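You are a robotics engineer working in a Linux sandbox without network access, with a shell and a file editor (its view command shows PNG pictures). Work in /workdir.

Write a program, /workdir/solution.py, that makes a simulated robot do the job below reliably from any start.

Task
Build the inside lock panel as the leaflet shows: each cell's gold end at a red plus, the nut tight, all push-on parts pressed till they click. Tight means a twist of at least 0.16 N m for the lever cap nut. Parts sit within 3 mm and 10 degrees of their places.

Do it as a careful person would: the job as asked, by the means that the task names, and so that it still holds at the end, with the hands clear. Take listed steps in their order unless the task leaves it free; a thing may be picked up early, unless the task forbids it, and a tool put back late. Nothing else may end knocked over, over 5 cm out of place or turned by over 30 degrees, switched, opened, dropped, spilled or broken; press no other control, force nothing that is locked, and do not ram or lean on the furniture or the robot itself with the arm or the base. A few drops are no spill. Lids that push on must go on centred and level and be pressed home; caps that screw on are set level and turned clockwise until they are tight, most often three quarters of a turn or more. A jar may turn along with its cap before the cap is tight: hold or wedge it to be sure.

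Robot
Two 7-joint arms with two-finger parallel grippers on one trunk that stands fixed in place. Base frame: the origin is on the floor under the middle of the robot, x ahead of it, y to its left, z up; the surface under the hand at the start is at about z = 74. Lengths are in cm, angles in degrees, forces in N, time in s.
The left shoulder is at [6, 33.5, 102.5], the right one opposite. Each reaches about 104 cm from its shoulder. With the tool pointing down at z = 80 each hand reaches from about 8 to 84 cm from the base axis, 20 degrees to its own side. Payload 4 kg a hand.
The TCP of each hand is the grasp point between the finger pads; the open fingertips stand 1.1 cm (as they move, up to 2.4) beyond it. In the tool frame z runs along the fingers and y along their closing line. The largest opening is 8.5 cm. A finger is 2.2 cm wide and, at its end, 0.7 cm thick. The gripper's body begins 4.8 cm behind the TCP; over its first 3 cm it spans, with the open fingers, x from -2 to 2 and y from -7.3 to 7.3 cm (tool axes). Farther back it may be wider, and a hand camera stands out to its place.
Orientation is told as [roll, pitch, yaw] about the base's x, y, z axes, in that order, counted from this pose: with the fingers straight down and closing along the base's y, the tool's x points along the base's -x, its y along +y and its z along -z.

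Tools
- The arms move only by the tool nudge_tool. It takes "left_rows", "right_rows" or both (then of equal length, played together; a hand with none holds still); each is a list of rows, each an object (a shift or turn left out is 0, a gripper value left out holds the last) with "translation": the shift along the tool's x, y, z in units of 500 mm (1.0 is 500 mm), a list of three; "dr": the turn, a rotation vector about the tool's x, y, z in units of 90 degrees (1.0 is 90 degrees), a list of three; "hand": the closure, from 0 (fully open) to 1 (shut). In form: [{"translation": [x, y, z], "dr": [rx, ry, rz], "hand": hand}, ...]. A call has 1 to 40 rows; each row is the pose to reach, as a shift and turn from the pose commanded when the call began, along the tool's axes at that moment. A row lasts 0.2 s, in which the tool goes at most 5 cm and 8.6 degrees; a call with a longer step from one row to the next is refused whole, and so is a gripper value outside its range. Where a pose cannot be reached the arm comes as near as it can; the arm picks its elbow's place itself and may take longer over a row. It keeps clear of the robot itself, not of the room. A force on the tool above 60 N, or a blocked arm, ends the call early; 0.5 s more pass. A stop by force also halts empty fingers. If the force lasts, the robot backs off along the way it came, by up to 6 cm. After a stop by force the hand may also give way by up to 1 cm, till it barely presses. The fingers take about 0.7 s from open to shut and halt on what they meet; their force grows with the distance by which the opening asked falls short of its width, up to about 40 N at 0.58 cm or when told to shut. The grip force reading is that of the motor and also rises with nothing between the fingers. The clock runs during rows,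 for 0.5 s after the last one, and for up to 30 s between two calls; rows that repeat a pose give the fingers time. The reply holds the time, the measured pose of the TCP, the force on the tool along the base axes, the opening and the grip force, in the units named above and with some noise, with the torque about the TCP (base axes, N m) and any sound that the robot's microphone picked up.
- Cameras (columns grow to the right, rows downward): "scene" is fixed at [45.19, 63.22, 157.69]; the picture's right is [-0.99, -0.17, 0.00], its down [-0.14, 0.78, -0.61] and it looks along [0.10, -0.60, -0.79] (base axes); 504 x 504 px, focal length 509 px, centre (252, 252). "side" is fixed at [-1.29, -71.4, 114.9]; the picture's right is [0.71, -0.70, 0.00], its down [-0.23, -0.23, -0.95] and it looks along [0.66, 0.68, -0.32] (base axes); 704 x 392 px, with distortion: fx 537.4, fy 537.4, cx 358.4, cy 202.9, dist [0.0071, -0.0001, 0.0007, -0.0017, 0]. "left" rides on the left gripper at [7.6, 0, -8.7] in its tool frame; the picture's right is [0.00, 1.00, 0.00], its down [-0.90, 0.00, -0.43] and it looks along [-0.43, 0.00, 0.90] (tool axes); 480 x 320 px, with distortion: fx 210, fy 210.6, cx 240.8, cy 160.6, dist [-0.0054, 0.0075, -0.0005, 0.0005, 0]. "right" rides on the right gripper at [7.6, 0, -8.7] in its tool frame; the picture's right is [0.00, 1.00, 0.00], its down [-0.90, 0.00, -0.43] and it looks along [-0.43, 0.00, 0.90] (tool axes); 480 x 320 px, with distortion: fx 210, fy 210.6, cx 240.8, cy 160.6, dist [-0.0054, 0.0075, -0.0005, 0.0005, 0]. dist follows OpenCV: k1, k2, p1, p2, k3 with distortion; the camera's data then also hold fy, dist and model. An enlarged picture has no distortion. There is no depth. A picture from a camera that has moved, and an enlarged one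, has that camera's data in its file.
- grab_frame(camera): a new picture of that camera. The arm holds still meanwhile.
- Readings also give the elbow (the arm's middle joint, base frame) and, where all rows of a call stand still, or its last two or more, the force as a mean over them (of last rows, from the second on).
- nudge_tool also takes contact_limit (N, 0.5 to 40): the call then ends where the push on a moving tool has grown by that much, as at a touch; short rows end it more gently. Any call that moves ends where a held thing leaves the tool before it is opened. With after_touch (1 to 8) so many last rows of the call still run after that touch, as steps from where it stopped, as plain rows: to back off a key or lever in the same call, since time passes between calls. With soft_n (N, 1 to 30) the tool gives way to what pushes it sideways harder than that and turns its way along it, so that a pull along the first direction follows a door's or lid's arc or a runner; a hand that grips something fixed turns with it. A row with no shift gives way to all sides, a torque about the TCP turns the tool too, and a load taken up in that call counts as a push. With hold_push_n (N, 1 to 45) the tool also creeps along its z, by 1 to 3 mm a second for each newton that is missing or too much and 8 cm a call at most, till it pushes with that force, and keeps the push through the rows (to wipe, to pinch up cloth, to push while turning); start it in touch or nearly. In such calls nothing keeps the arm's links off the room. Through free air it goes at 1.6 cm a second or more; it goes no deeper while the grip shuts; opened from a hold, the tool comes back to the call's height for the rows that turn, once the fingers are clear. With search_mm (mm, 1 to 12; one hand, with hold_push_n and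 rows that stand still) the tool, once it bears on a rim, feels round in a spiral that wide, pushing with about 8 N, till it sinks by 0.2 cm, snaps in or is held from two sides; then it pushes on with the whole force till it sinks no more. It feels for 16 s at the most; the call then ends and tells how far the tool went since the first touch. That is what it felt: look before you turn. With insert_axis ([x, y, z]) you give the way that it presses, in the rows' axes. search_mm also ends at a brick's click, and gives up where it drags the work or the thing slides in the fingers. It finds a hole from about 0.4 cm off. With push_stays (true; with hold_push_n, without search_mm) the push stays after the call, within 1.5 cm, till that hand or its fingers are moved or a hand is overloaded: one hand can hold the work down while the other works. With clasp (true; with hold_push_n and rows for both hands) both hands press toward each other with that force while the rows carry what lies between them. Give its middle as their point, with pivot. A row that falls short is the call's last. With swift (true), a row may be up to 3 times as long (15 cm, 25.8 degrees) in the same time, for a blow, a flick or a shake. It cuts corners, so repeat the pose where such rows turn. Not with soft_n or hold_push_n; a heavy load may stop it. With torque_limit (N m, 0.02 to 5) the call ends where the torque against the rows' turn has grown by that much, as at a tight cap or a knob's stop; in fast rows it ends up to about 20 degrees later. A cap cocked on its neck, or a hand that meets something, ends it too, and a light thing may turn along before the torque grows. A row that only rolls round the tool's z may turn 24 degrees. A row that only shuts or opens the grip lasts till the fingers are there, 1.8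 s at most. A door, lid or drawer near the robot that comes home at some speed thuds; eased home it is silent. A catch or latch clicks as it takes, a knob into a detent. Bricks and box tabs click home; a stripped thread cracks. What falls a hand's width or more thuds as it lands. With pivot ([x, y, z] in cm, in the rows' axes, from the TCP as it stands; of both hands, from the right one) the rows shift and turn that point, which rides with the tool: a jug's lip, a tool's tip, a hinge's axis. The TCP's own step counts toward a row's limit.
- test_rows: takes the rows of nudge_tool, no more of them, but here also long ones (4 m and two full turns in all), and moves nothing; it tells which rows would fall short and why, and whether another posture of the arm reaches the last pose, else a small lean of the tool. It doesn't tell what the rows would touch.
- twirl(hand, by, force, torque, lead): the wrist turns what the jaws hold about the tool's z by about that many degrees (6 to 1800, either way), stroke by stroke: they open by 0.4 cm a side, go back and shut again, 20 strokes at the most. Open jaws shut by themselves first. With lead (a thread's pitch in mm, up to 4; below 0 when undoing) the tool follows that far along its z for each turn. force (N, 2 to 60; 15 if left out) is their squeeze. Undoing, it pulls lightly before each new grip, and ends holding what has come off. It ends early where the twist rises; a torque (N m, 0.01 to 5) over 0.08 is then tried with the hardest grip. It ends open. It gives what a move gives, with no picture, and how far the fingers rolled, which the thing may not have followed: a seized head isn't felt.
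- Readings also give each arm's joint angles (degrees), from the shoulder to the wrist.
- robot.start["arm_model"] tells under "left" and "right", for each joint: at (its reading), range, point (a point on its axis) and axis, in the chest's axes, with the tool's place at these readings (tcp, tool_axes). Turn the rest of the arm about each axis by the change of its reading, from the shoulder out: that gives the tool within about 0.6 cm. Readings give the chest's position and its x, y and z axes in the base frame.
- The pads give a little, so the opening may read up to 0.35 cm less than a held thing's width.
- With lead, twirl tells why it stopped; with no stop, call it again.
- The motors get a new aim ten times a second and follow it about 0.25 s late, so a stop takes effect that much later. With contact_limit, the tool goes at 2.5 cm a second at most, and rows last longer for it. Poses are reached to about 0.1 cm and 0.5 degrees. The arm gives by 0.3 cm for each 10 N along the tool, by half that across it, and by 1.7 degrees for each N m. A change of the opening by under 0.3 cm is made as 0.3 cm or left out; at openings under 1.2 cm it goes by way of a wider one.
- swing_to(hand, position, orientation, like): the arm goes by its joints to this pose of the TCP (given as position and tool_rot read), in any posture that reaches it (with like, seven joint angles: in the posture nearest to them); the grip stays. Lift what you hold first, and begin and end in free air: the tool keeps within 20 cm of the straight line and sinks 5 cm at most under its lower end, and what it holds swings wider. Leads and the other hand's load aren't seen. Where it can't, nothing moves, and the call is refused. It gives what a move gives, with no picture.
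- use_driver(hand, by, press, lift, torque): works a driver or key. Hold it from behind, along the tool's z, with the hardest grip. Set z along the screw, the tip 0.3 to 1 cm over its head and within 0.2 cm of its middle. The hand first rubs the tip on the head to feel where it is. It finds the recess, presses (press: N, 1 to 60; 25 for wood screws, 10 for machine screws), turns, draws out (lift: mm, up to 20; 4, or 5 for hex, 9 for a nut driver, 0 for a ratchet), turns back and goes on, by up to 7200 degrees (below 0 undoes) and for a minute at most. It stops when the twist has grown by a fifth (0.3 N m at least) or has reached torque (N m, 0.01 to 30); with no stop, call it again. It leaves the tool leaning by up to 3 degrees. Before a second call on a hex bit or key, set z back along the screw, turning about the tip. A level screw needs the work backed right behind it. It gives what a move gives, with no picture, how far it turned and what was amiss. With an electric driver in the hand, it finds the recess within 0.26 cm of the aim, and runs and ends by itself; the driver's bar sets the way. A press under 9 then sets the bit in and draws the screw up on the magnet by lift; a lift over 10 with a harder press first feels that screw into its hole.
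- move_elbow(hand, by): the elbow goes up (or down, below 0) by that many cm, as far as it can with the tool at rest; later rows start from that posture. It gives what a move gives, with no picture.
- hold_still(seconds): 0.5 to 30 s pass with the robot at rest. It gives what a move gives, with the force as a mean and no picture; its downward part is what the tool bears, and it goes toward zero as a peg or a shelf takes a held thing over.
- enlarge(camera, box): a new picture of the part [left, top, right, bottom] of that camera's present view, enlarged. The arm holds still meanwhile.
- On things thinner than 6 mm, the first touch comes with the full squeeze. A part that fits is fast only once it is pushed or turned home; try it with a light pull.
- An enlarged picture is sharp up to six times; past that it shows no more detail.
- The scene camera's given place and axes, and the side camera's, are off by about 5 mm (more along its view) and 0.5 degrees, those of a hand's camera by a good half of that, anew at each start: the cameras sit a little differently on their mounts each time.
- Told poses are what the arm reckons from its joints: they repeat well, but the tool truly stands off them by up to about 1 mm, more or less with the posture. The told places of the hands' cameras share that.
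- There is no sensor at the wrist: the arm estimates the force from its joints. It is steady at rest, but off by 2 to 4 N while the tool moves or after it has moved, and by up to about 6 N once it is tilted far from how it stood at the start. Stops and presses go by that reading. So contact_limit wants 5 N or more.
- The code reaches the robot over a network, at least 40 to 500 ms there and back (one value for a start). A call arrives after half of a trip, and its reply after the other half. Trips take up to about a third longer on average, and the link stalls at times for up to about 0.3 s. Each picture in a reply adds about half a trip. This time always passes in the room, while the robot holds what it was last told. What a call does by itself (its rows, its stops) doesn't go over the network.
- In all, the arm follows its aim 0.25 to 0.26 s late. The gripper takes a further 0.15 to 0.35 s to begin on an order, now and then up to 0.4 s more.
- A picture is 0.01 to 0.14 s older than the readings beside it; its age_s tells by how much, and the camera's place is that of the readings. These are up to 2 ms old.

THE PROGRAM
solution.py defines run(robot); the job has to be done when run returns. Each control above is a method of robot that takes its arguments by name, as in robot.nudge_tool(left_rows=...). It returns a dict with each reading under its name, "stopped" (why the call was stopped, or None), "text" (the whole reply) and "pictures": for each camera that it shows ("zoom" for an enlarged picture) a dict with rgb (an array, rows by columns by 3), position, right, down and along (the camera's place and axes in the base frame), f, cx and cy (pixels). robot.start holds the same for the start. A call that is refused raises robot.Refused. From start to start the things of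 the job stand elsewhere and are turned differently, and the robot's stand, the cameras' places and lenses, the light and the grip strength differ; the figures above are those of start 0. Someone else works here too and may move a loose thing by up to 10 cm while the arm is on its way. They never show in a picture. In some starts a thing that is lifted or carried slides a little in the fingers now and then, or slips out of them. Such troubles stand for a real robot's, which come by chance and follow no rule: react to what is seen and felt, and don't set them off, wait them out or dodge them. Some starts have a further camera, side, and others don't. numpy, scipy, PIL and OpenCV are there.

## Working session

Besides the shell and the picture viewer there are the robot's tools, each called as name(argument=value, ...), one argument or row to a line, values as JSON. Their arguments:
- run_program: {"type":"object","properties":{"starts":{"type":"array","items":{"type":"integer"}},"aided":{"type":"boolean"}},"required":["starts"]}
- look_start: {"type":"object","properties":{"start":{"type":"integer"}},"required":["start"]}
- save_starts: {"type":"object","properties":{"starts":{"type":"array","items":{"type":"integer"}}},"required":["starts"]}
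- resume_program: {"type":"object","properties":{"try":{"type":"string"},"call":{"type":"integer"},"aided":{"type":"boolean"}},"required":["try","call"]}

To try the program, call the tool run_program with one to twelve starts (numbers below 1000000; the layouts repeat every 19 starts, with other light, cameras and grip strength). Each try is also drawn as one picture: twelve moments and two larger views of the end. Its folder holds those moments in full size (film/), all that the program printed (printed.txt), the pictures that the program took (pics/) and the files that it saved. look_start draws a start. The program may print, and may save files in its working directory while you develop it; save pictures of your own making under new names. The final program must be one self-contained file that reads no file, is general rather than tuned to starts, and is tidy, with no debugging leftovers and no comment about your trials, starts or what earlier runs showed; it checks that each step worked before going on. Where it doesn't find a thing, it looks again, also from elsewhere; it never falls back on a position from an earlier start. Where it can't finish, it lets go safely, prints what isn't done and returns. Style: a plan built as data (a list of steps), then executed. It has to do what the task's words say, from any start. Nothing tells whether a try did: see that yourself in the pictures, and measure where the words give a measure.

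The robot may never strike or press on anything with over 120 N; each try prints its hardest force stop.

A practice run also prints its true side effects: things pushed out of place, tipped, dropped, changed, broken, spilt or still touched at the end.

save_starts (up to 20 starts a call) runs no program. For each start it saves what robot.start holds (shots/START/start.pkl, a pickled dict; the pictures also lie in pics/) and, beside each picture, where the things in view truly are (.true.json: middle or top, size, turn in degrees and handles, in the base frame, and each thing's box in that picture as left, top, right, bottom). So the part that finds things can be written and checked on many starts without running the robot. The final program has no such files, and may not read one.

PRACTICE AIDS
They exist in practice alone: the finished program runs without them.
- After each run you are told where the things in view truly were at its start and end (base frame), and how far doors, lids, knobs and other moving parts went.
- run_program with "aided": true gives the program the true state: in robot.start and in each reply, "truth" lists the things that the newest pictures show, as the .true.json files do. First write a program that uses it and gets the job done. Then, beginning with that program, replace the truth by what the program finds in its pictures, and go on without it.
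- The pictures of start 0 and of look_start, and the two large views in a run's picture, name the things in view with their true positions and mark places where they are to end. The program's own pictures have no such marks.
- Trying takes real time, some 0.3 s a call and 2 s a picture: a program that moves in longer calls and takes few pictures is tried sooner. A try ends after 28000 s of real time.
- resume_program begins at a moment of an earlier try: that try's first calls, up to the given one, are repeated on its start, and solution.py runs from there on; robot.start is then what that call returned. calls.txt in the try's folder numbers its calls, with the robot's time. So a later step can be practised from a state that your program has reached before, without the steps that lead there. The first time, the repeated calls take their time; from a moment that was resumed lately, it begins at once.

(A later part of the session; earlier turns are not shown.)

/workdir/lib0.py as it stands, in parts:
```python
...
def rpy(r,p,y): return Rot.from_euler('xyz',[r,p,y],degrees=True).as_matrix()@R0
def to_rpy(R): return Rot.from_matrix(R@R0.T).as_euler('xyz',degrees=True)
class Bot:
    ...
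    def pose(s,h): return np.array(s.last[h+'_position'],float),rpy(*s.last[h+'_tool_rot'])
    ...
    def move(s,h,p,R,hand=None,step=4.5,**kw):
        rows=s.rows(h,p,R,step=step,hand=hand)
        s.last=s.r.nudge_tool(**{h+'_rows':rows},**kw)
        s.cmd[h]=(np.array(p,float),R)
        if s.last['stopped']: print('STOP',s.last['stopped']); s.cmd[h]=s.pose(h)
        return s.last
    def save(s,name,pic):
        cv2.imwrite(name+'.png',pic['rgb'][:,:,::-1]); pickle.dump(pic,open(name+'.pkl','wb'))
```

run_program(
  starts=[0],
  aided=true,
)

```text
start 0: the program ran to its end; ended at 11 s after 17 calls; force stops 0; side effects: none; picture: runs/002_start0/film.png
truly, at the start (base frame, cm): large trim ring middle [56.0, -0.9, 74.4], turned 81.0 degrees; medium trim ring middle [49.5, 18.9, 74.4], turned 29.0 degrees; small trim ring middle [74.5, 3.6, 74.4], turned -90.0 degrees; paddle lever middle [72.3, 30.4, 75.2], turned 141.0 degrees; battery cell middle [53.7, -15.4, 74.7], turned -114.0 degrees; battery cell middle [45.1, -24.8, 74.7], turned 12.0 degrees; battery cell middle [45.8, -33.1, 74.7], turned -165.0 degrees; battery cell middle [61.5, -31.8, 74.7], turned 9.0 degrees; lever cap nut middle [52.3, 11.9, 74.7], turned 144.0 degrees; turn piece middle [58.3, 24.2, 75.0], turned -163.0 degrees; privacy button middle [61.2, 37.1, 74.8], turned 13.0 degrees; lamp lens middle [60.5, -23.4, 74.6], turned 117.0 degrees; radio module middle [77.2, -15.5, 74.5], turned 127.0 degrees; cell bay cover middle [68.0, -33.7, 74.6], turned 93.0 degrees; cell rest middle [52.5, -32.0, 74.5], turned -90.0 degrees; inside panel shell middle [64.0, 0.0, 78.1], turned -90.0 degrees
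truly, at the end (base frame, cm): large trim ring middle [56.0, -0.9, 74.4], turned 81.0 degrees; medium trim ring middle [49.5, 18.9, 74.4], turned 29.0 degrees; small trim ring middle [74.5, 3.6, 74.4], turned -90.0 degrees; paddle lever middle [72.3, 30.4, 75.2], turned 141.0 degrees; battery cell middle [53.7, -15.4, 74.7], turned -114.0 degrees; battery cell middle [45.1, -24.8, 74.7], turned 12.0 degrees; battery cell middle [45.8, -33.1, 74.7], turned -165.0 degrees; battery cell middle [61.5, -31.8, 74.7], turned 9.0 degrees; lever cap nut middle [52.3, 11.9, 74.7], turned 144.0 degrees; turn piece middle [58.3, 24.2, 75.0], turned -163.0 degrees; privacy button middle [61.2, 37.1, 74.8], turned 13.0 degrees; lamp lens middle [60.5, -23.4, 74.6], turned 117.0 degrees; radio module middle [77.2, -15.5, 74.5], turned 127.0 degrees; cell bay cover middle [68.0, -33.7, 74.6], turned 93.0 degrees; inside panel shell middle [64.0, 0.0, 78.1], turned -90.0 degrees; panel leaflet middle [93.2, 2.0, 87.3], turned -95.0 degrees
01, 142.39]
left joints allow a turn about the tool's z of: [0.0, -360.0]
chest position: [-0.01, 0.01, 102.48]
chest axes: [[1.0, 0.0, 0.0], [0.0, 1.0, 0.0], [0.0, 0.0, 1.0]]
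[]
time_s: 3.9
left_position: [43.99, 35.01, 109.01]
left_tool_rot: [0.0, -0.1, 0.0]
left_force: [-1.0, 0.4, 0.1]
left_moment: [-0.22, -0.12, -0.07]
left_grip_width: 8.51
left_grip_force: 0.0
left_joint angles: [-32.5, 12.3, -36.8, 87.1, 7.4, 83.0, 175.4]
left_elbow: [12.91, 38.2, 143.71]
right_position: [65.94, 0.01, 103.99]
right_tool_rot: [-0.1, -40.0, 0.0]
right_force: [2.9, -0.8, 1.1]
right_moment: [-0.1, 0.3, -0.01]
right_grip_width: 8.51
right_grip_force: 0.1
right_joint angles: [27.8, 33.7, -20.1, 76.9, 50.9, 49.7, 111.2]
right_elbow: [26.81, -22.71, 137.6]
right joints allow a turn about the tool's z of: [360.0, -70.0]
chest position: [-0.01, 0.01, 102.48]
chest axes: [[1.0, 0.0001, 0.0], [-0.0001, 1.0, 0.0], [0.0, 0.0, 1.0]]
[]
taken
1.34 times; it has an f, cx and cy of its own {'position': array([5.4410e+01, 1.0000e-02, 1.0566e+02]), 'right': array([ 1.3e-03,  1.0e+00, -1.0e-04]), 'down': array([ 4.141e-01, -5.000e-04,  9.103e-01]), 'along': array([ 0.9103, -0.0012, -0.4141]), 'f': 280.6, 'cx': 241.3, 'cy': 213.9, 'age_s': 0.054} (320, 480, 3)
2.92 times; it has an f, cx and cy of its own {'position': array([5.4410e+01, 1.0000e-02, 1.0565e+02]), 'right': array([ 1.2e-03,  1.0e+00, -1.0e-04]), 'down': array([ 4.141e-01, -4.000e-04,  9.103e-01]), 'along': array([ 0.9103, -0.0012, -0.4141]), 'f': 612.6, 'cx': 446.8, 'cy': 408.9, 'age_s': 0.034} (320, 480, 3)
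2.92 times; it has an f, cx and cy of its own {'position': array([5.4410e+01, 1.0000e-02, 1.0565e+02]), 'right': array([0.0012, 1.    , 0.    ]), 'down': array([ 4.141e-01, -5.000e-04,  9.103e-01]), 'along': array([ 0.9103, -0.0011, -0.4141]), 'f': 612.2, 'cx': 38.3, 'cy': 408.6, 'age_s': 0.048} (320, 480, 3)
2.91 times; it has an f, cx and cy of its own {'position': array([5.4410e+01, 1.0000e-02, 1.0566e+02]), 'right': array([0.0012, 1.    , 0.    ]), 'down': array([ 4.142e-01, -5.000e-04,  9.102e-01]), 'along': array([ 0.9102, -0.0011, -0.4142]), 'f': 611.7, 'cx': 446.6, 'cy': 146.9, 'age_s': 0.042} (320, 480, 3)
2.92 times; it has an f, cx and cy of its own {'position': array([5.4410e+01, 1.0000e-02, 1.0566e+02]), 'right': array([0.0012, 1.    , 0.    ]), 'down': array([ 4.142e-01, -6.000e-04,  9.102e-01]), 'along': array([ 0.9102, -0.0011, -0.4142]), 'f': 612.2, 'cx': 38.2, 'cy': 147.0, 'age_s': 0.022} (320, 480, 3)
```

```bash
cd /workdir; ls -R runs/002_start0; head -c 3000 runs/002_start0/printed.txt; cat runs/002_start0/calls.txt
```

```text
runs/002_start0:
calls.txt
film
film.png
leaf.pkl
leaf.png
leaf0.pkl
leaf0.png
leaf1.pkl
leaf1.png
leaf2.pkl
leaf2.png
leaf3.pkl
leaf3.png
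leaf4.pkl
leaf4.png
pan-10.pkl
pan-10.png
pan0.pkl
pan0.png
pan10.pkl
pan10.png
panz-10.pkl
panz-10.png
panz0.pkl
panz0.png
panz10.pkl
panz10.png
pics
printed.txt
solution.py

runs/002_start0/film:
00_0s.png
01_0s.png
02_0s.png
03_7s.png
04_7s.png
05_7s.png
06_7s.png
07_7s.png
08_7s.png
09_11s.png
10_11s.png
11_11s.png

runs/002_start0/pics:
000_left.json
000_left.png
000_right.json
000_right.png
000_scene.json
000_scene.png
000_side.json
000_side.png
003_right.json
003_right.png
004_zoom.json
004_zoom.png
005_zoom.json
005_zoom.png
006_zoom.json
006_zoom.png
007_zoom.json
007_zoom.png
008_zoom.json
008_zoom.png
011_right.json
011_right.png
012_zoom.json
012_zoom.png
014_right.json
014_right.png
015_zoom.json
015_zoom.png
017_right.json
017_right.png
018_zoom.json
018_zoom.png
[{"name": "large trim ring", "centre": [56.0, -0.9, 74.4], "size": [4.7, 4.7, 0.8], "yaw": 81.0, "tilt": 0, "foot_top_z": [74.0, 74.8]}, {"name": "medium trim ring", "centre": [49.5, 18.9, 74.4], "size": [3.7, 3.7, 0.8], "yaw": 29.0, "tilt": 0, "foot_top_z": [74.0, 74.8]}, {"name": "small trim ring", "centre": [74.5, 3.6, 74.4], "size": [3.0, 3.0, 0.8], "yaw": -90.0, "tilt": 0, "foot_top_z": [74.0, 74.8]}, {"name": "paddle lever", "centre": [72.3, 30.4, 75.2], "size": [3.2, 11.9, 2.4], "yaw": 141.0, "tilt": 0, "foot_top_z": [74.0, 76.4]}, {"name": "battery cell", "centre": [53.7, -15.4, 74.7], "size": [1.4, 5.0, 1.4], "yaw": -114.0, "tilt": 0, "foot_top_z": [74.0, 75.4]}, {"name": "battery cell", "centre": [45.1, -24.8, 74.7], "size": [1.4, 5.0, 1.4], "yaw": 12.0, "tilt": 0, "foot_top_z": [74.0, 75.4]}, {"name": "battery cell", "centre": [45.8, -33.1, 74.7], "size": [1.4, 5.0, 1.4], "yaw": -165.0, "tilt": 0, "foot_top_z": [74.0, 75.4]}, {"name": "battery cell", "centre": [61.5, -31.8, 74.7], "size":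 [1.4, 5.0, 1.4], "yaw": 9.0, "tilt": 0, "foot_top_z": [74.0, 75.4]}, {"name": "lever cap nut", "centre": [52.3, 11.9, 74.7], "size": [2.6, 2.6, 1.4], "yaw": 144.0, "tilt": 0, "foot_top_z": [74.0, 75.4]}, {"name": "turn piece", "centre": [58.3, 24.2, 75.0], "size": [2.8, 2.8, 2.1], "yaw": -163.0, "tilt": 0, "foot_top_z": [74.0, 76.1]}, {"name": "privacy button", "centre": [61.2, 37.1, 74.8], "size": [2.3, 2.3, 1.6], "yaw": 13.0, "tilt": 0, "foot_top_z": [74.0, 75.6]}, {"name": "lamp lens", "centre": [60.5, -23.4, 74.6], "size": [1.4, 1.4, 1.3], "yaw": 117.0, "tilt": 0, "foot_top_z": [74.0, 75.3]}, {"name": "radio module", "centre": [77.2, -15.5, 74.5], "size": [1.0, 3.4, 2.8], "yaw": 127.0, "tilt": 90, "foot_top_z": [74.0, 75.0]}, {"name": "cell bay cover", "centre": [68.0, -33.7, 74.6], "size": [12.8, 5.8, 1.3], "yaw": 93.0, "tilt": 0, "foot_top_z": [74.0, 75.3]}, {"name": "cell rest", "centre": [52.5, -32.0, 74.5], "size": [19.0, 7.0, 1.0], "yaw": -90.0, "tilt": 0, "foot_top_z": [74.0, 75.0]}, {"name": "inside panel shell", "centre": [64.0, 0.0, 78.1], "size": [33.5, 7.0, 6.6], "yaw": -90.0, "tilt": 0, "foot_top_z": [74.8, 81.4]}]
['Refused', 'start']
time_s: 1.8
left_position: [43.98, 35.02, 109.03]
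left_tool_rot: [-0.1, -0.1, 0.0]
left_force: [-1.4, 0.9, -1.5]
left_moment: [-0.23, -0.17, -0.06]
left_grip_width: 8.51
left_grip_force: 0.0
left_joint angles: [-32.7, 12.3, -37.0, 87.1, 7.3, 83.0, 175.5]
left_elbow: [12.91, 38.2, 143.71]
right_position: [43.94, -13.6, 109.1]
right_tool_rot: [0.0, 0.0, 0.0]
right_force: [0.7, 0.7, 1.0]
right_moment: [-0.09, 0.07, -0.03]
right_grip_width: 8.51
right_grip_force: 0.1
right_joint angles: [2.8, 18.9, -34.8, 78.9, 10.7, 85.5, 143.0]
right_elbow: [19.3, -33.01, 142.39]
left joints allow a turn about the tool's z of: [0.0, -360.0]
chest position: [-0.01, 0.01, 102.48]
chest axes: [[1.0, 0.0, 0.0], [0.0, 1.0, 0.0], [0.0, 0.0, 1.0]]
[]
time_s: 3.9
left_position: [43.99, 35.01, 109.01]
left_tool_rot: [0.0, -0.1, 0.1 1.8 s nudge_tool
2 3.9 s nudge_tool
3 4.0 s grab_frame
4 4.2 s enlarge
5 4.4 s enlarge
6 4.5 s enlarge
7 4.7 s enlarge
8 4.9 s enlarge
9 7.3 s nudge_tool
10 7.5 s grab_frame
11 7.6 s enlarge
12 9.1 s nudge_tool
13 9.2 s grab_frame
14 9.4 s enlarge
15 11.1 s nudge_tool
16 11.2 s grab_frame
17 11.4 s enlarge
```

View /workdir/runs/002_start0/film.png

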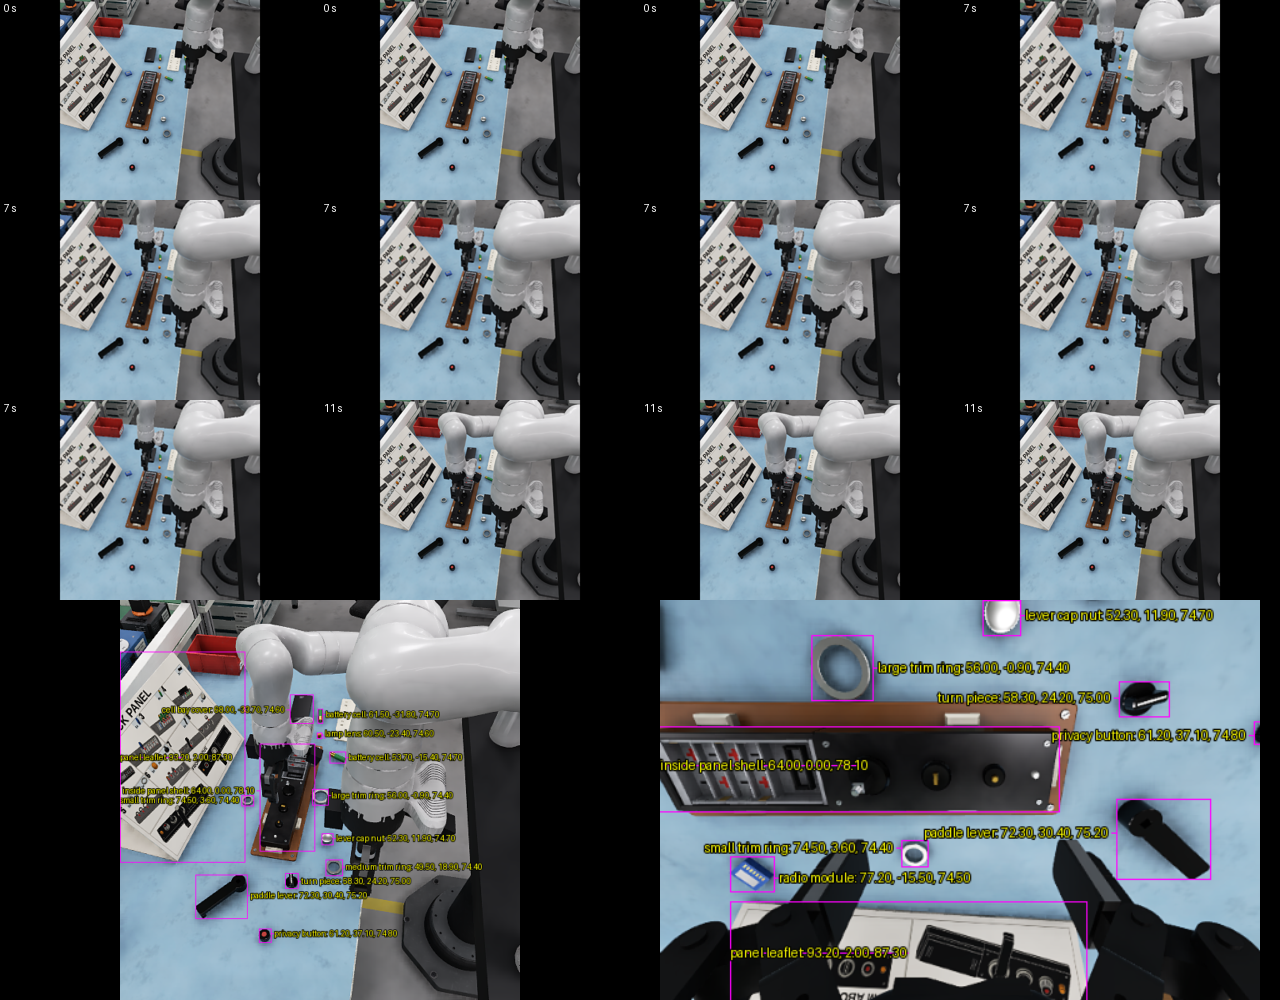

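```bash
cd /workdir; cat > mont.py <<'E'
import sys,cv2,numpy as np
# usage: mont.py out cols scale [rot180] files...
out,cols,sc=sys.argv[1],int(sys.argv[2]),float(sys.argv[3]); fs=sys.argv[4:]
rot=False
if fs[0]=='rot': rot=True; fs=fs[1:]
ims=[]
for f in fs:
    m=cv2.imread(f)
    if rot: m=m[::-1,::-1]
    m=cv2.resize(m,None,fx=sc,fy=sc,interpolation=cv2.INTER_CUBIC if sc>1 else cv2.INTER_AREA)
    cv2.putText(m,f.split('/')[-1][:-4],(3,12),0,0.45,(0,255,255),1); ims.append(m)
h=max(m.shape[0] for m in ims); w=max(m.shape[1] for m in ims)
rows=(len(ims)+cols-1)//cols
W=np.zeros((rows*h,cols*w,3),np.uint8)
for i,m in enumerate(ims): W[(i//cols)*h:(i//cols)*h+m.shape[0],(i%cols)*w:(i%cols)*w+m.shape[1]]=m
cv2.imwrite(out,W)
E
R=runs/002_start0; python3 mont.py view/m.png 2 1.5 rot $R/leaf.png $R/leaf0.png $R/leaf4.png $R/leaf3.png $R/leaf2.png $R/leaf1.png
```

```text
(no output)
```

View /workdir/view/m.png

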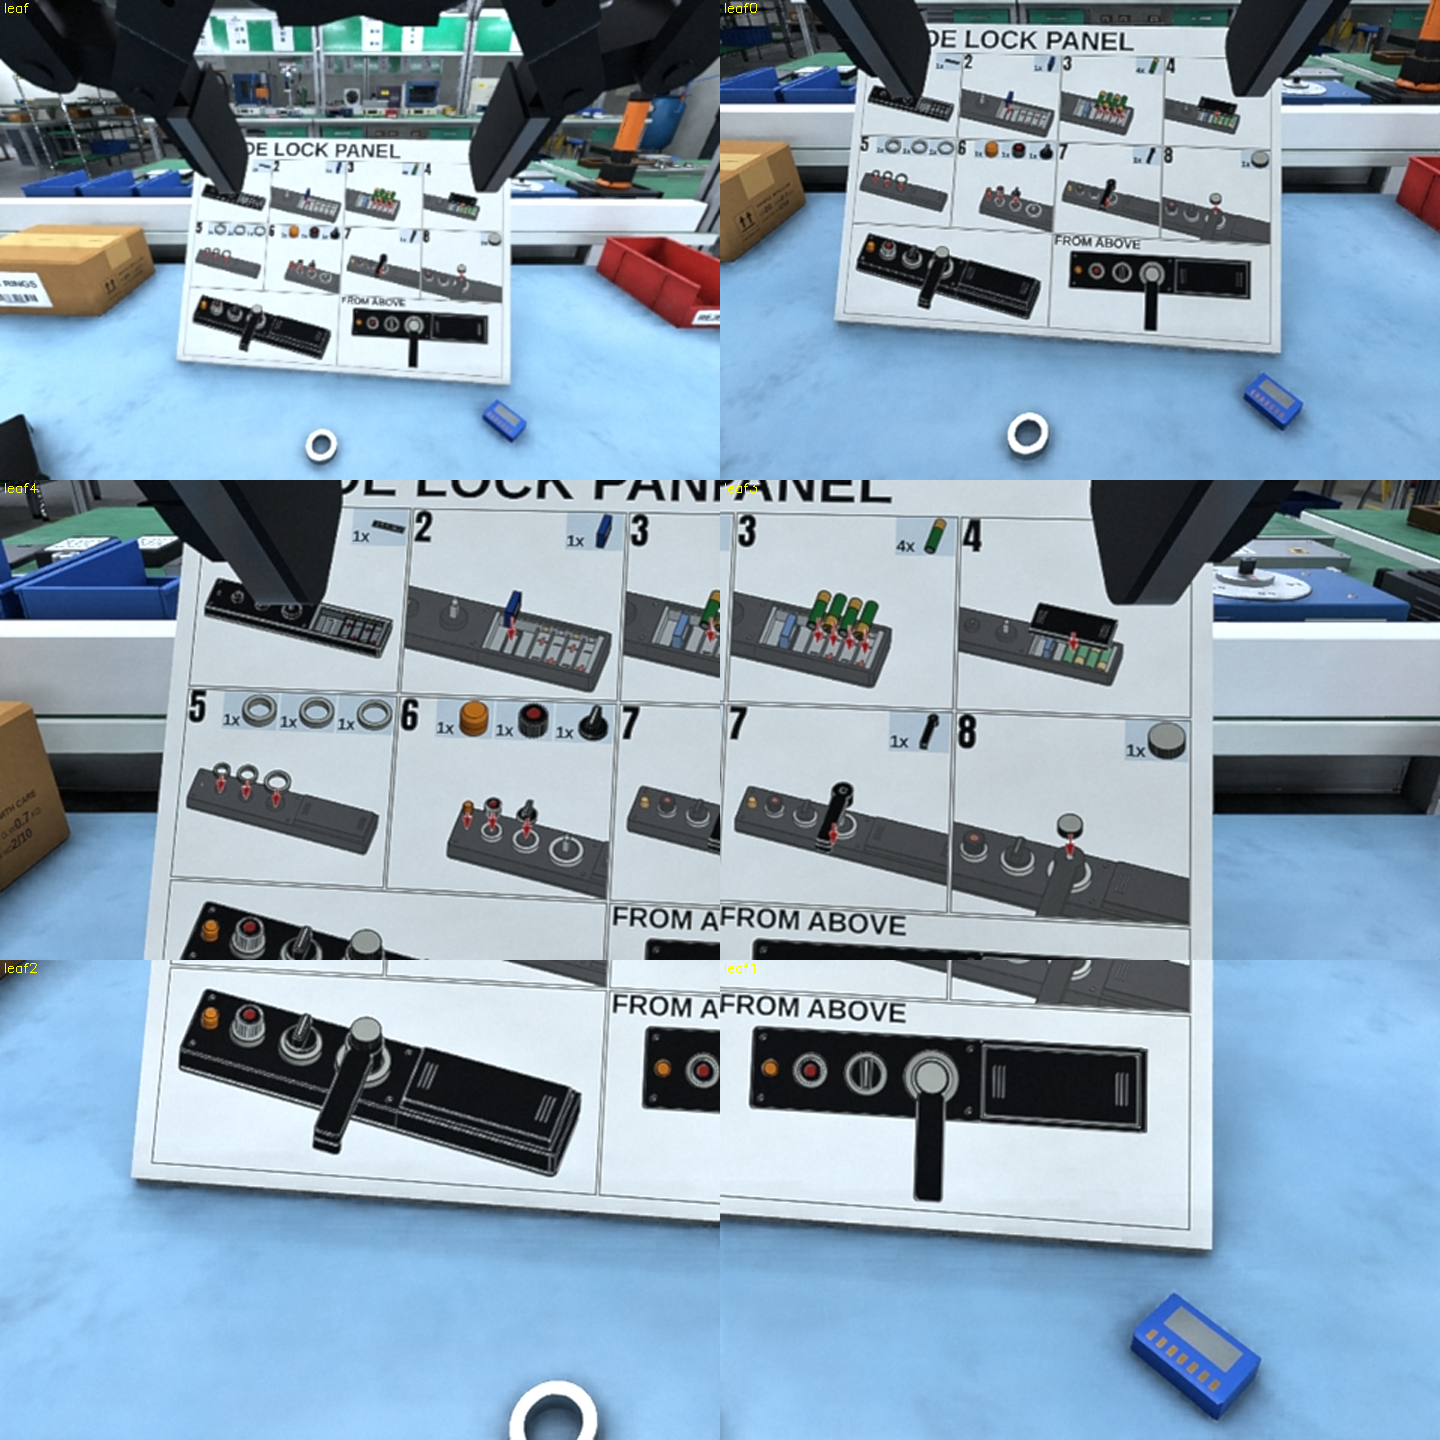

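```bash
cd /workdir; R=runs/002_start0; python3 mont.py view/m.png 2 1.5 $R/pan-10.png $R/panz-10.png $R/pan0.png $R/panz0.png $R/pan10.png $R/panz10.png
```

```text
(no output)
```

View /workdir/view/m.png

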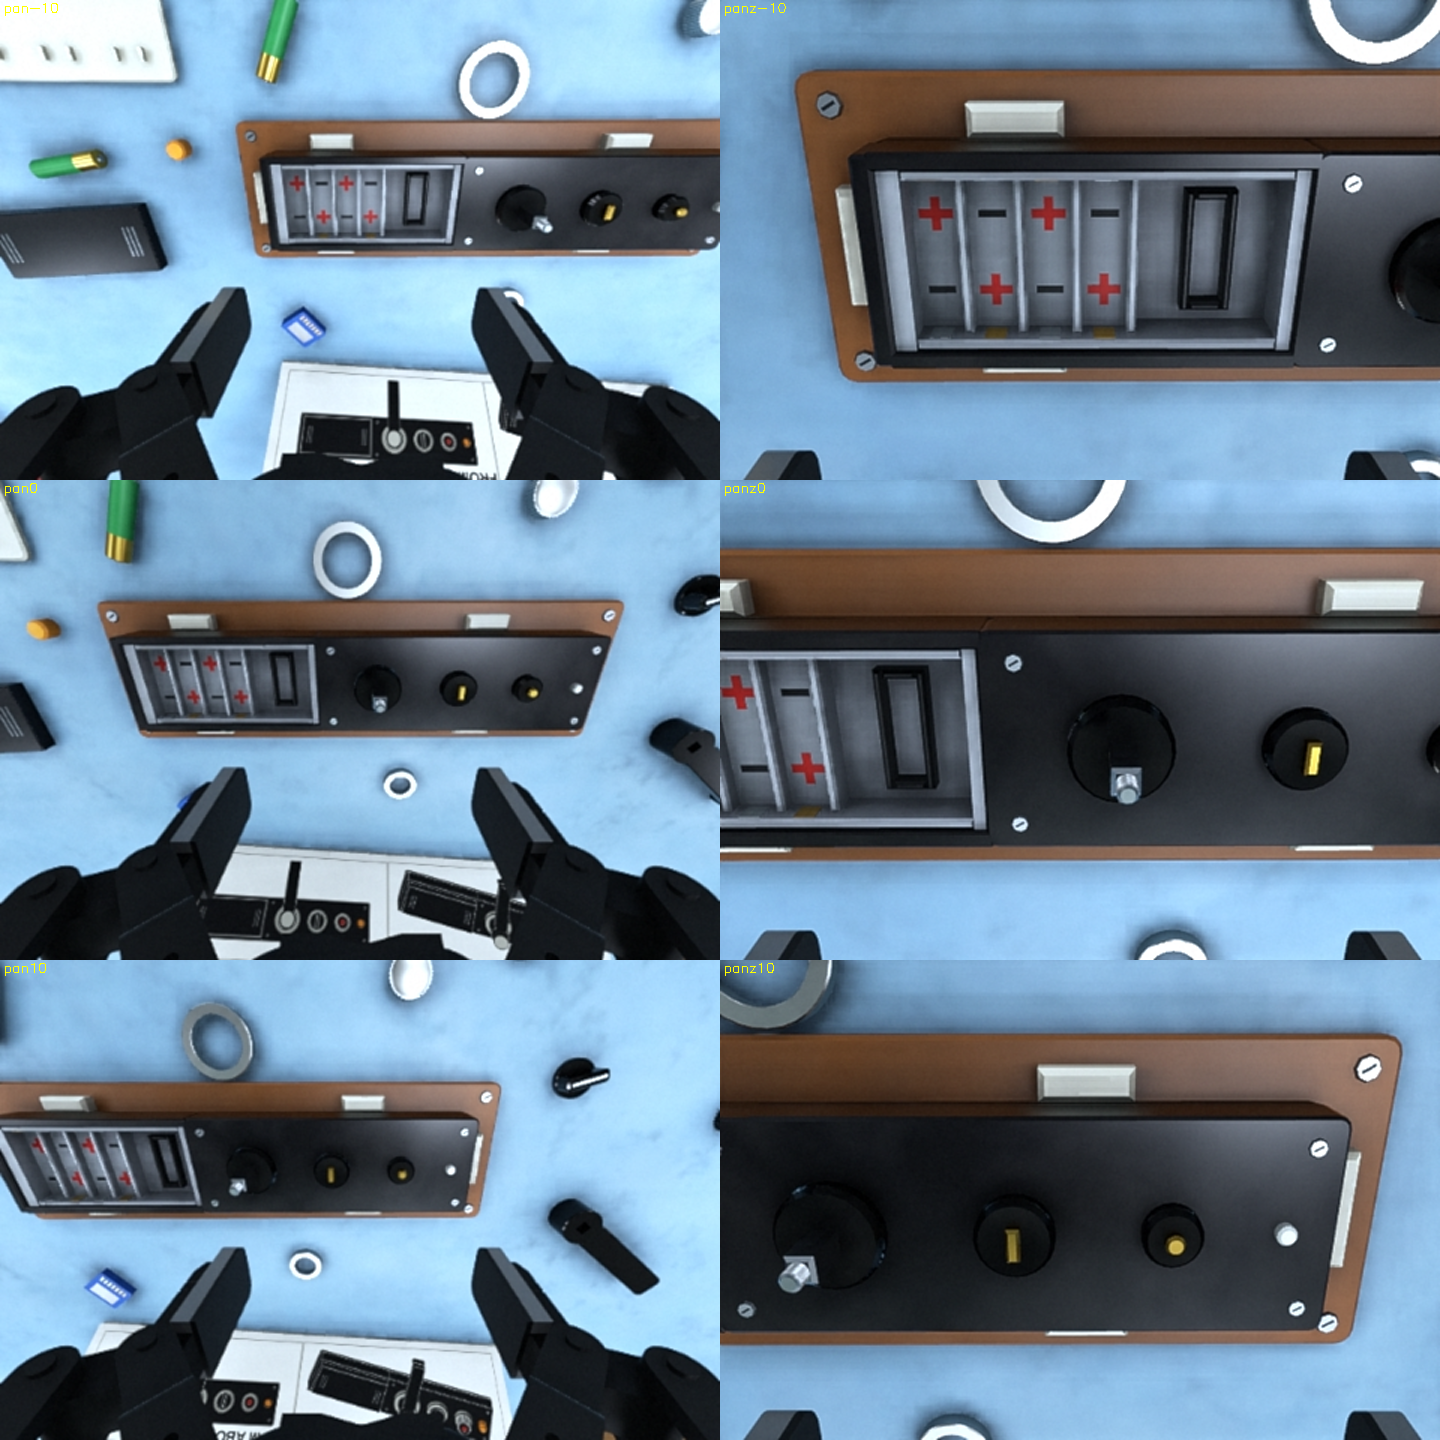

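```bash
cd /workdir; cat >> lib0.py <<'E'
CAM=np.array([7.6,0,-8.7]); ALONG=np.array([-0.43,0,0.903])
def proj(pic,P):
    d=np.atleast_2d(P)-pic['position']
    z=d@pic['along']
    return np.stack([pic['cx']+pic['f']*(d@pic['right'])/z,pic['cy']+pic['f']*(d@pic['down'])/z],-1)
def view(b,h,target,R,dist,name,span,up=12):
    "place the camera so that the target is `up` degrees above the axis; zoom on `span` cm"
    a=np.radians(25.5-up); ray=R@np.array([-np.sin(a),0,np.cos(a)])
    p=np.array(target)-dist*ray-R@CAM
    b.move(h,p,R)
    return zoom(b,h,target,span,name)
def zoom(b,h,target,span,name):
    p,R=b.pose(h); d=R.T@(np.array(target)-p)-CAM
    z=d@ALONG; u=240.8+210*d[1]/z; v=160.6+210*(d@np.array([-0.903,0,-0.43]))/z
    w=max(80,min(480,210*span/z)); hh=w*2/3
    l=np.clip(u-w/2,0,480-w); t=np.clip(v-hh/2,0,320-hh)
    r=b.r.enlarge(camera=h,box=[int(l),int(t),int(l+w),int(t+hh)])
    pic=r['pictures']['zoom']; pic['tcp']=p; pic['R']=R; pic['joints']=b.last[h+'_joint angles']
    b.save(name,pic); print(name,np.round(p,2),np.round(to_rpy(R),1),b.last[h+'_joint angles'])
    return pic
E
cat lib0.py > solution.py
cat >> solution.py <<'E'
def run(robot):
    b=Bot(robot)
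    b.move('left',[30,40,109],rpy(0,0,20))
    h='right'
    b.move(h,[72,0,102],rpy(0,-30,0))
    r=robot.grab_frame(camera='right'); b.save('leaf',r['pictures']['right'])
    for i,(y,z,x) in enumerate([(7,93,92),(-4,93,92),(-14,93,92),(7,85,88),(-4,85,88),(-12,78,84),(10,78,85)]):
        view(b,h,[x,y,z],rpy(0,-40,0),24,f'leaf{i}',12)
    b.move(h,[60,0,100],rpy(0,0,0))
    T={'cells':[64,-11.5,77.5],'sock':[64,-5.5,77.5],'spin':[64,2,79],'blade':[64,9,79],'pin':[64,14,79]}
    for k,t in T.items(): view(b,h,t,rpy(0,10,0),19,f'a_{k}',10)
    for k,t in list(T.items())[::-1]: view(b,h,t,rpy(0,-55,0),21,f'b_{k}',10)
    b.move(h,[60,-10,100],rpy(0,0,-90))
    for k,t in T.items(): view(b,h,t,rpy(0,-30,-90),20,f'c_{k}',10)
    b.move(h,[60,0,100],rpy(0,0,-90))
    b.move(h,[60,0,100],rpy(0,0,-180))
    for k,t in list(T.items())[::-1]: view(b,h,t,rpy(0,-10,-180),20,f'd_{k}',10)
    b.move(h,[60,-10,100],rpy(0,0,-270))
    for k,t in list(T.items())[:3]: view(b,h,t,rpy(0,-30,-270),20,f'e_{k}',10)
E
```

```text
(no output)
```

run_program(
  starts=[0],
  aided=true,
)

```text
start 0: the program ran to its end; ended at 75 s after 68 calls; force stops 0; side effects: none; picture: runs/003_start0/film.png
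truly, at the start (base frame, cm): large trim ring middle [56.0, -0.9, 74.4], turned 81.0 degrees; medium trim ring middle [49.5, 18.9, 74.4], turned 29.0 degrees; small trim ring middle [74.5, 3.6, 74.4], turned -90.0 degrees; paddle lever middle [72.3, 30.4, 75.2], turned 141.0 degrees; battery cell middle [53.7, -15.4, 74.7], turned -114.0 degrees; battery cell middle [45.1, -24.8, 74.7], turned 12.0 degrees; battery cell middle [45.8, -33.1, 74.7], turned -165.0 degrees; battery cell middle [61.5, -31.8, 74.7], turned 9.0 degrees; lever cap nut middle [52.3, 11.9, 74.7], turned 144.0 degrees; turn piece middle [58.3, 24.2, 75.0], turned -163.0 degrees; privacy button middle [61.2, 37.1, 74.8], turned 13.0 degrees; lamp lens middle [60.5, -23.4, 74.6], turned 117.0 degrees; radio module middle [77.2, -15.5, 74.5], turned 127.0 degrees; cell bay cover middle [68.0, -33.7, 74.6], turned 93.0 degrees; cell rest middle [52.5, -32.0, 74.5], turned -90.0 degrees; inside panel shell middle [64.0, 0.0, 78.1], turned -90.0 degrees
truly, at the end (base frame, cm): large trim ring middle [56.0, -0.9, 74.4], turned 81.0 degrees; medium trim ring middle [49.5, 18.9, 74.4], turned 29.0 degrees; small trim ring middle [74.5, 3.6, 74.4], turned -90.0 degrees; paddle lever middle [72.3, 30.4, 75.2], turned 141.0 degrees; battery cell middle [53.7, -15.4, 74.7], turned -114.0 degrees; battery cell middle [45.1, -24.8, 74.7], turned 12.0 degrees; battery cell middle [45.8, -33.1, 74.7], turned -165.0 degrees; battery cell middle [61.5, -31.8, 74.7], turned 9.0 degrees; lever cap nut middle [52.3, 11.9, 74.7], turned 144.0 degrees; turn piece middle [58.3, 24.2, 75.0], turned -163.0 degrees; privacy button middle [61.2, 37.1, 74.8], turned 13.0 degrees; lamp lens middle [60.5, -23.4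, 74.6], turned 117.0 degrees; radio module middle [77.2, -15.5, 74.5], turned 127.0 degrees; cell bay cover middle [68.0, -33.7, 74.6], turned 93.0 degrees; cell rest middle [52.5, -32.0, 74.5], turned -90.0 degrees; inside panel shell middle [64.0, 0.0, 78.1], turned -90.0 degrees
.66 96.99] [  0.4 -38.6  -0.1] [31.0, 55.4, -15.2, 45.8, 43.7, 53.5, 125.1]
leaf4 [77.84 -5.41 97.  ] [  0.4 -38.6  -0.2] [20.0, 46.3, -15.7, 64.9, 44.4, 41.7, 125.8]
leaf5 [ 73.65 -13.17  89.92] [  0.3 -38.6  -0.1] [18.0, 41.8, -6.7, 87.5, 53.0, 22.0, 113.5]
leaf6 [74.66  8.6  90.14] [  0.4 -38.7  -0.2] [35.6, 57.2, -11.2, 54.3, 47.5, 46.3, 113.8]
a_cells [ 66.25 -12.75  86.3 ] [ 0.2 11.4  0.1] [10.5, 67.2, -28.5, 31.0, 21.3, 95.3, 155.3]
a_sock [66.23 -6.76 86.36] [ 0.1 11.3  0.1] [18.2, 72.9, -27.5, 16.5, 21.2, 102.5, 153.6]
a_spin [66.06 -4.2  86.78] [ 0.3 11.2  0.2] [23.2, 78.5, -26.6, 1.1, 21.4, 110.6, 155.0]
a_blade [66.02 -3.7  86.76] [ 0.4 10.9  0.2] [23.6, 78.5, -26.6, 1.1, 21.3, 110.3, 154.7]
a_pin [65.82 -3.13 86.74] [ 0.5 10.8  0.2] [24.1, 78.5, -26.5, 1.1, 21.2, 110.1, 154.1]
b_pin [53.04 -3.17 86.64] [  0.8 -54.4  -0.6] [96.5, 61.7, 68.4, 123.4, 33.0, -14.9, 81.1]
b_blade [53.03 -8.02 86.71] [  0.8 -54.4  -0.5] [94.2, 63.3, 72.7, 130.5, 32.5, -25.6, 84.4]
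b_spin [ 52.99 -15.11  86.73] [  0.8 -54.5  -0.5] [86.7, 65.4, 77.0, 139.5, 31.8, -42.2, 91.4]
b_sock [ 53.04 -20.82  85.48] [  0.8 -54.4  -0.6] [64.0, 50.3, 51.3, 145.1, 5.5, -49.9, 132.5]
b_cells [ 53.07 -21.21  85.47] [  0.8 -54.5  -0.5] [53.1, 44.1, 35.4, 145.1, -6.5, -51.0, 149.4]
c_cells [ 61.17 -18.48  87.34] [ -0.8 -29.8 -89.6] [52.8, 67.3, 68.3, 60.8, -29.6, 84.3, 88.8]
c_sock [ 61.1  -12.44  87.25] [ -0.8 -29.8 -89.5] [53.2, 69.3, 66.1, 50.5, -29.6, 91.2, 81.4]
c_spin [61.08 -4.88 88.77] [ -0.8 -29.8 -89.5] [49.5, 73.2, 65.1, 27.8, -32.8, 105.8, 70.7]
c_blade [61.11 -1.9  88.84] [ -0.8 -29.7 -89.5] [42.5, 77.6, 62.2, 5.5, -35.6, 116.9, 61.0]
c_pin [61.1  -1.91 88.84] [ -0.9 -29.6 -89.5] [42.5, 77.6, 62.2, 5.6, -35.6, 116.9, 61.1]
d_pin [60.15 -4.71 89.26] [ -0.6 -10.7 180. ] [44.3, 66.8, 70.2, 45.6, -61.0, 103.7, -2.2]
d_blade [60.14 -9.68 89.11] [  -0.6  -10.7 -179.9] [43.4, 64.9, 70.2, 53.1, -58.0, 101.2, 5.5]
d_spin [ 60.14 -16.69  89.07] [  -0.9  -10.6 -179.9] [40.4, 63.3, 71.6, 60.6, -56.0, 99.0, 15.5]
d_sock [ 60.08 -24.17  87.45] [  -0.9  -10.7 -179.9] [35.7, 63.5, 72.0, 66.4, -54.8, 95.8, 25.2]
d_cells [ 60.11 -30.19  87.47] [  -0.8  -10.7 -179.9] [30.8, 63.3, 72.6, 67.9, -53.8, 95.0, 31.8]
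e_cells [ 61.09 -33.09  87.13] [  0.9 -30.6  89.4] [13.9, 62.3, 66.7, 76.4, -74.6, 101.6, -37.4]
e_sock [ 61.06 -27.01  87.19] [  0.8 -30.4  89.4] [21.5, 61.2, 67.3, 80.1, -76.0, 98.9, -41.1]
e_spin [ 61.15 -19.56  88.7 ] [  0.8 -30.3  89.4] [29.8, 59.2, 67.7, 81.0, -77.3, 96.7, -48.4]
```

```bash
cd /workdir; ls runs
```

```text
002_start0
003_start0
```

```bash
cd /workdir; R=runs/003_start0; python3 mont.py view/m.png 2 1.7 rot $R/leaf0.png $R/leaf1.png $R/leaf3.png $R/leaf4.png $R/leaf5.png $R/leaf6.png; python3 mont.py view/m2.png 3 1.3 $R/a_cells.png $R/a_sock.png $R/a_spin.png $R/b_pin.png $R/b_blade.png $R/b_spin.png $R/b_sock.png $R/c_cells.png $R/c_sock.png $R/c_spin.png $R/c_blade.png $R/c_pin.png
```

```text
(no output)
```

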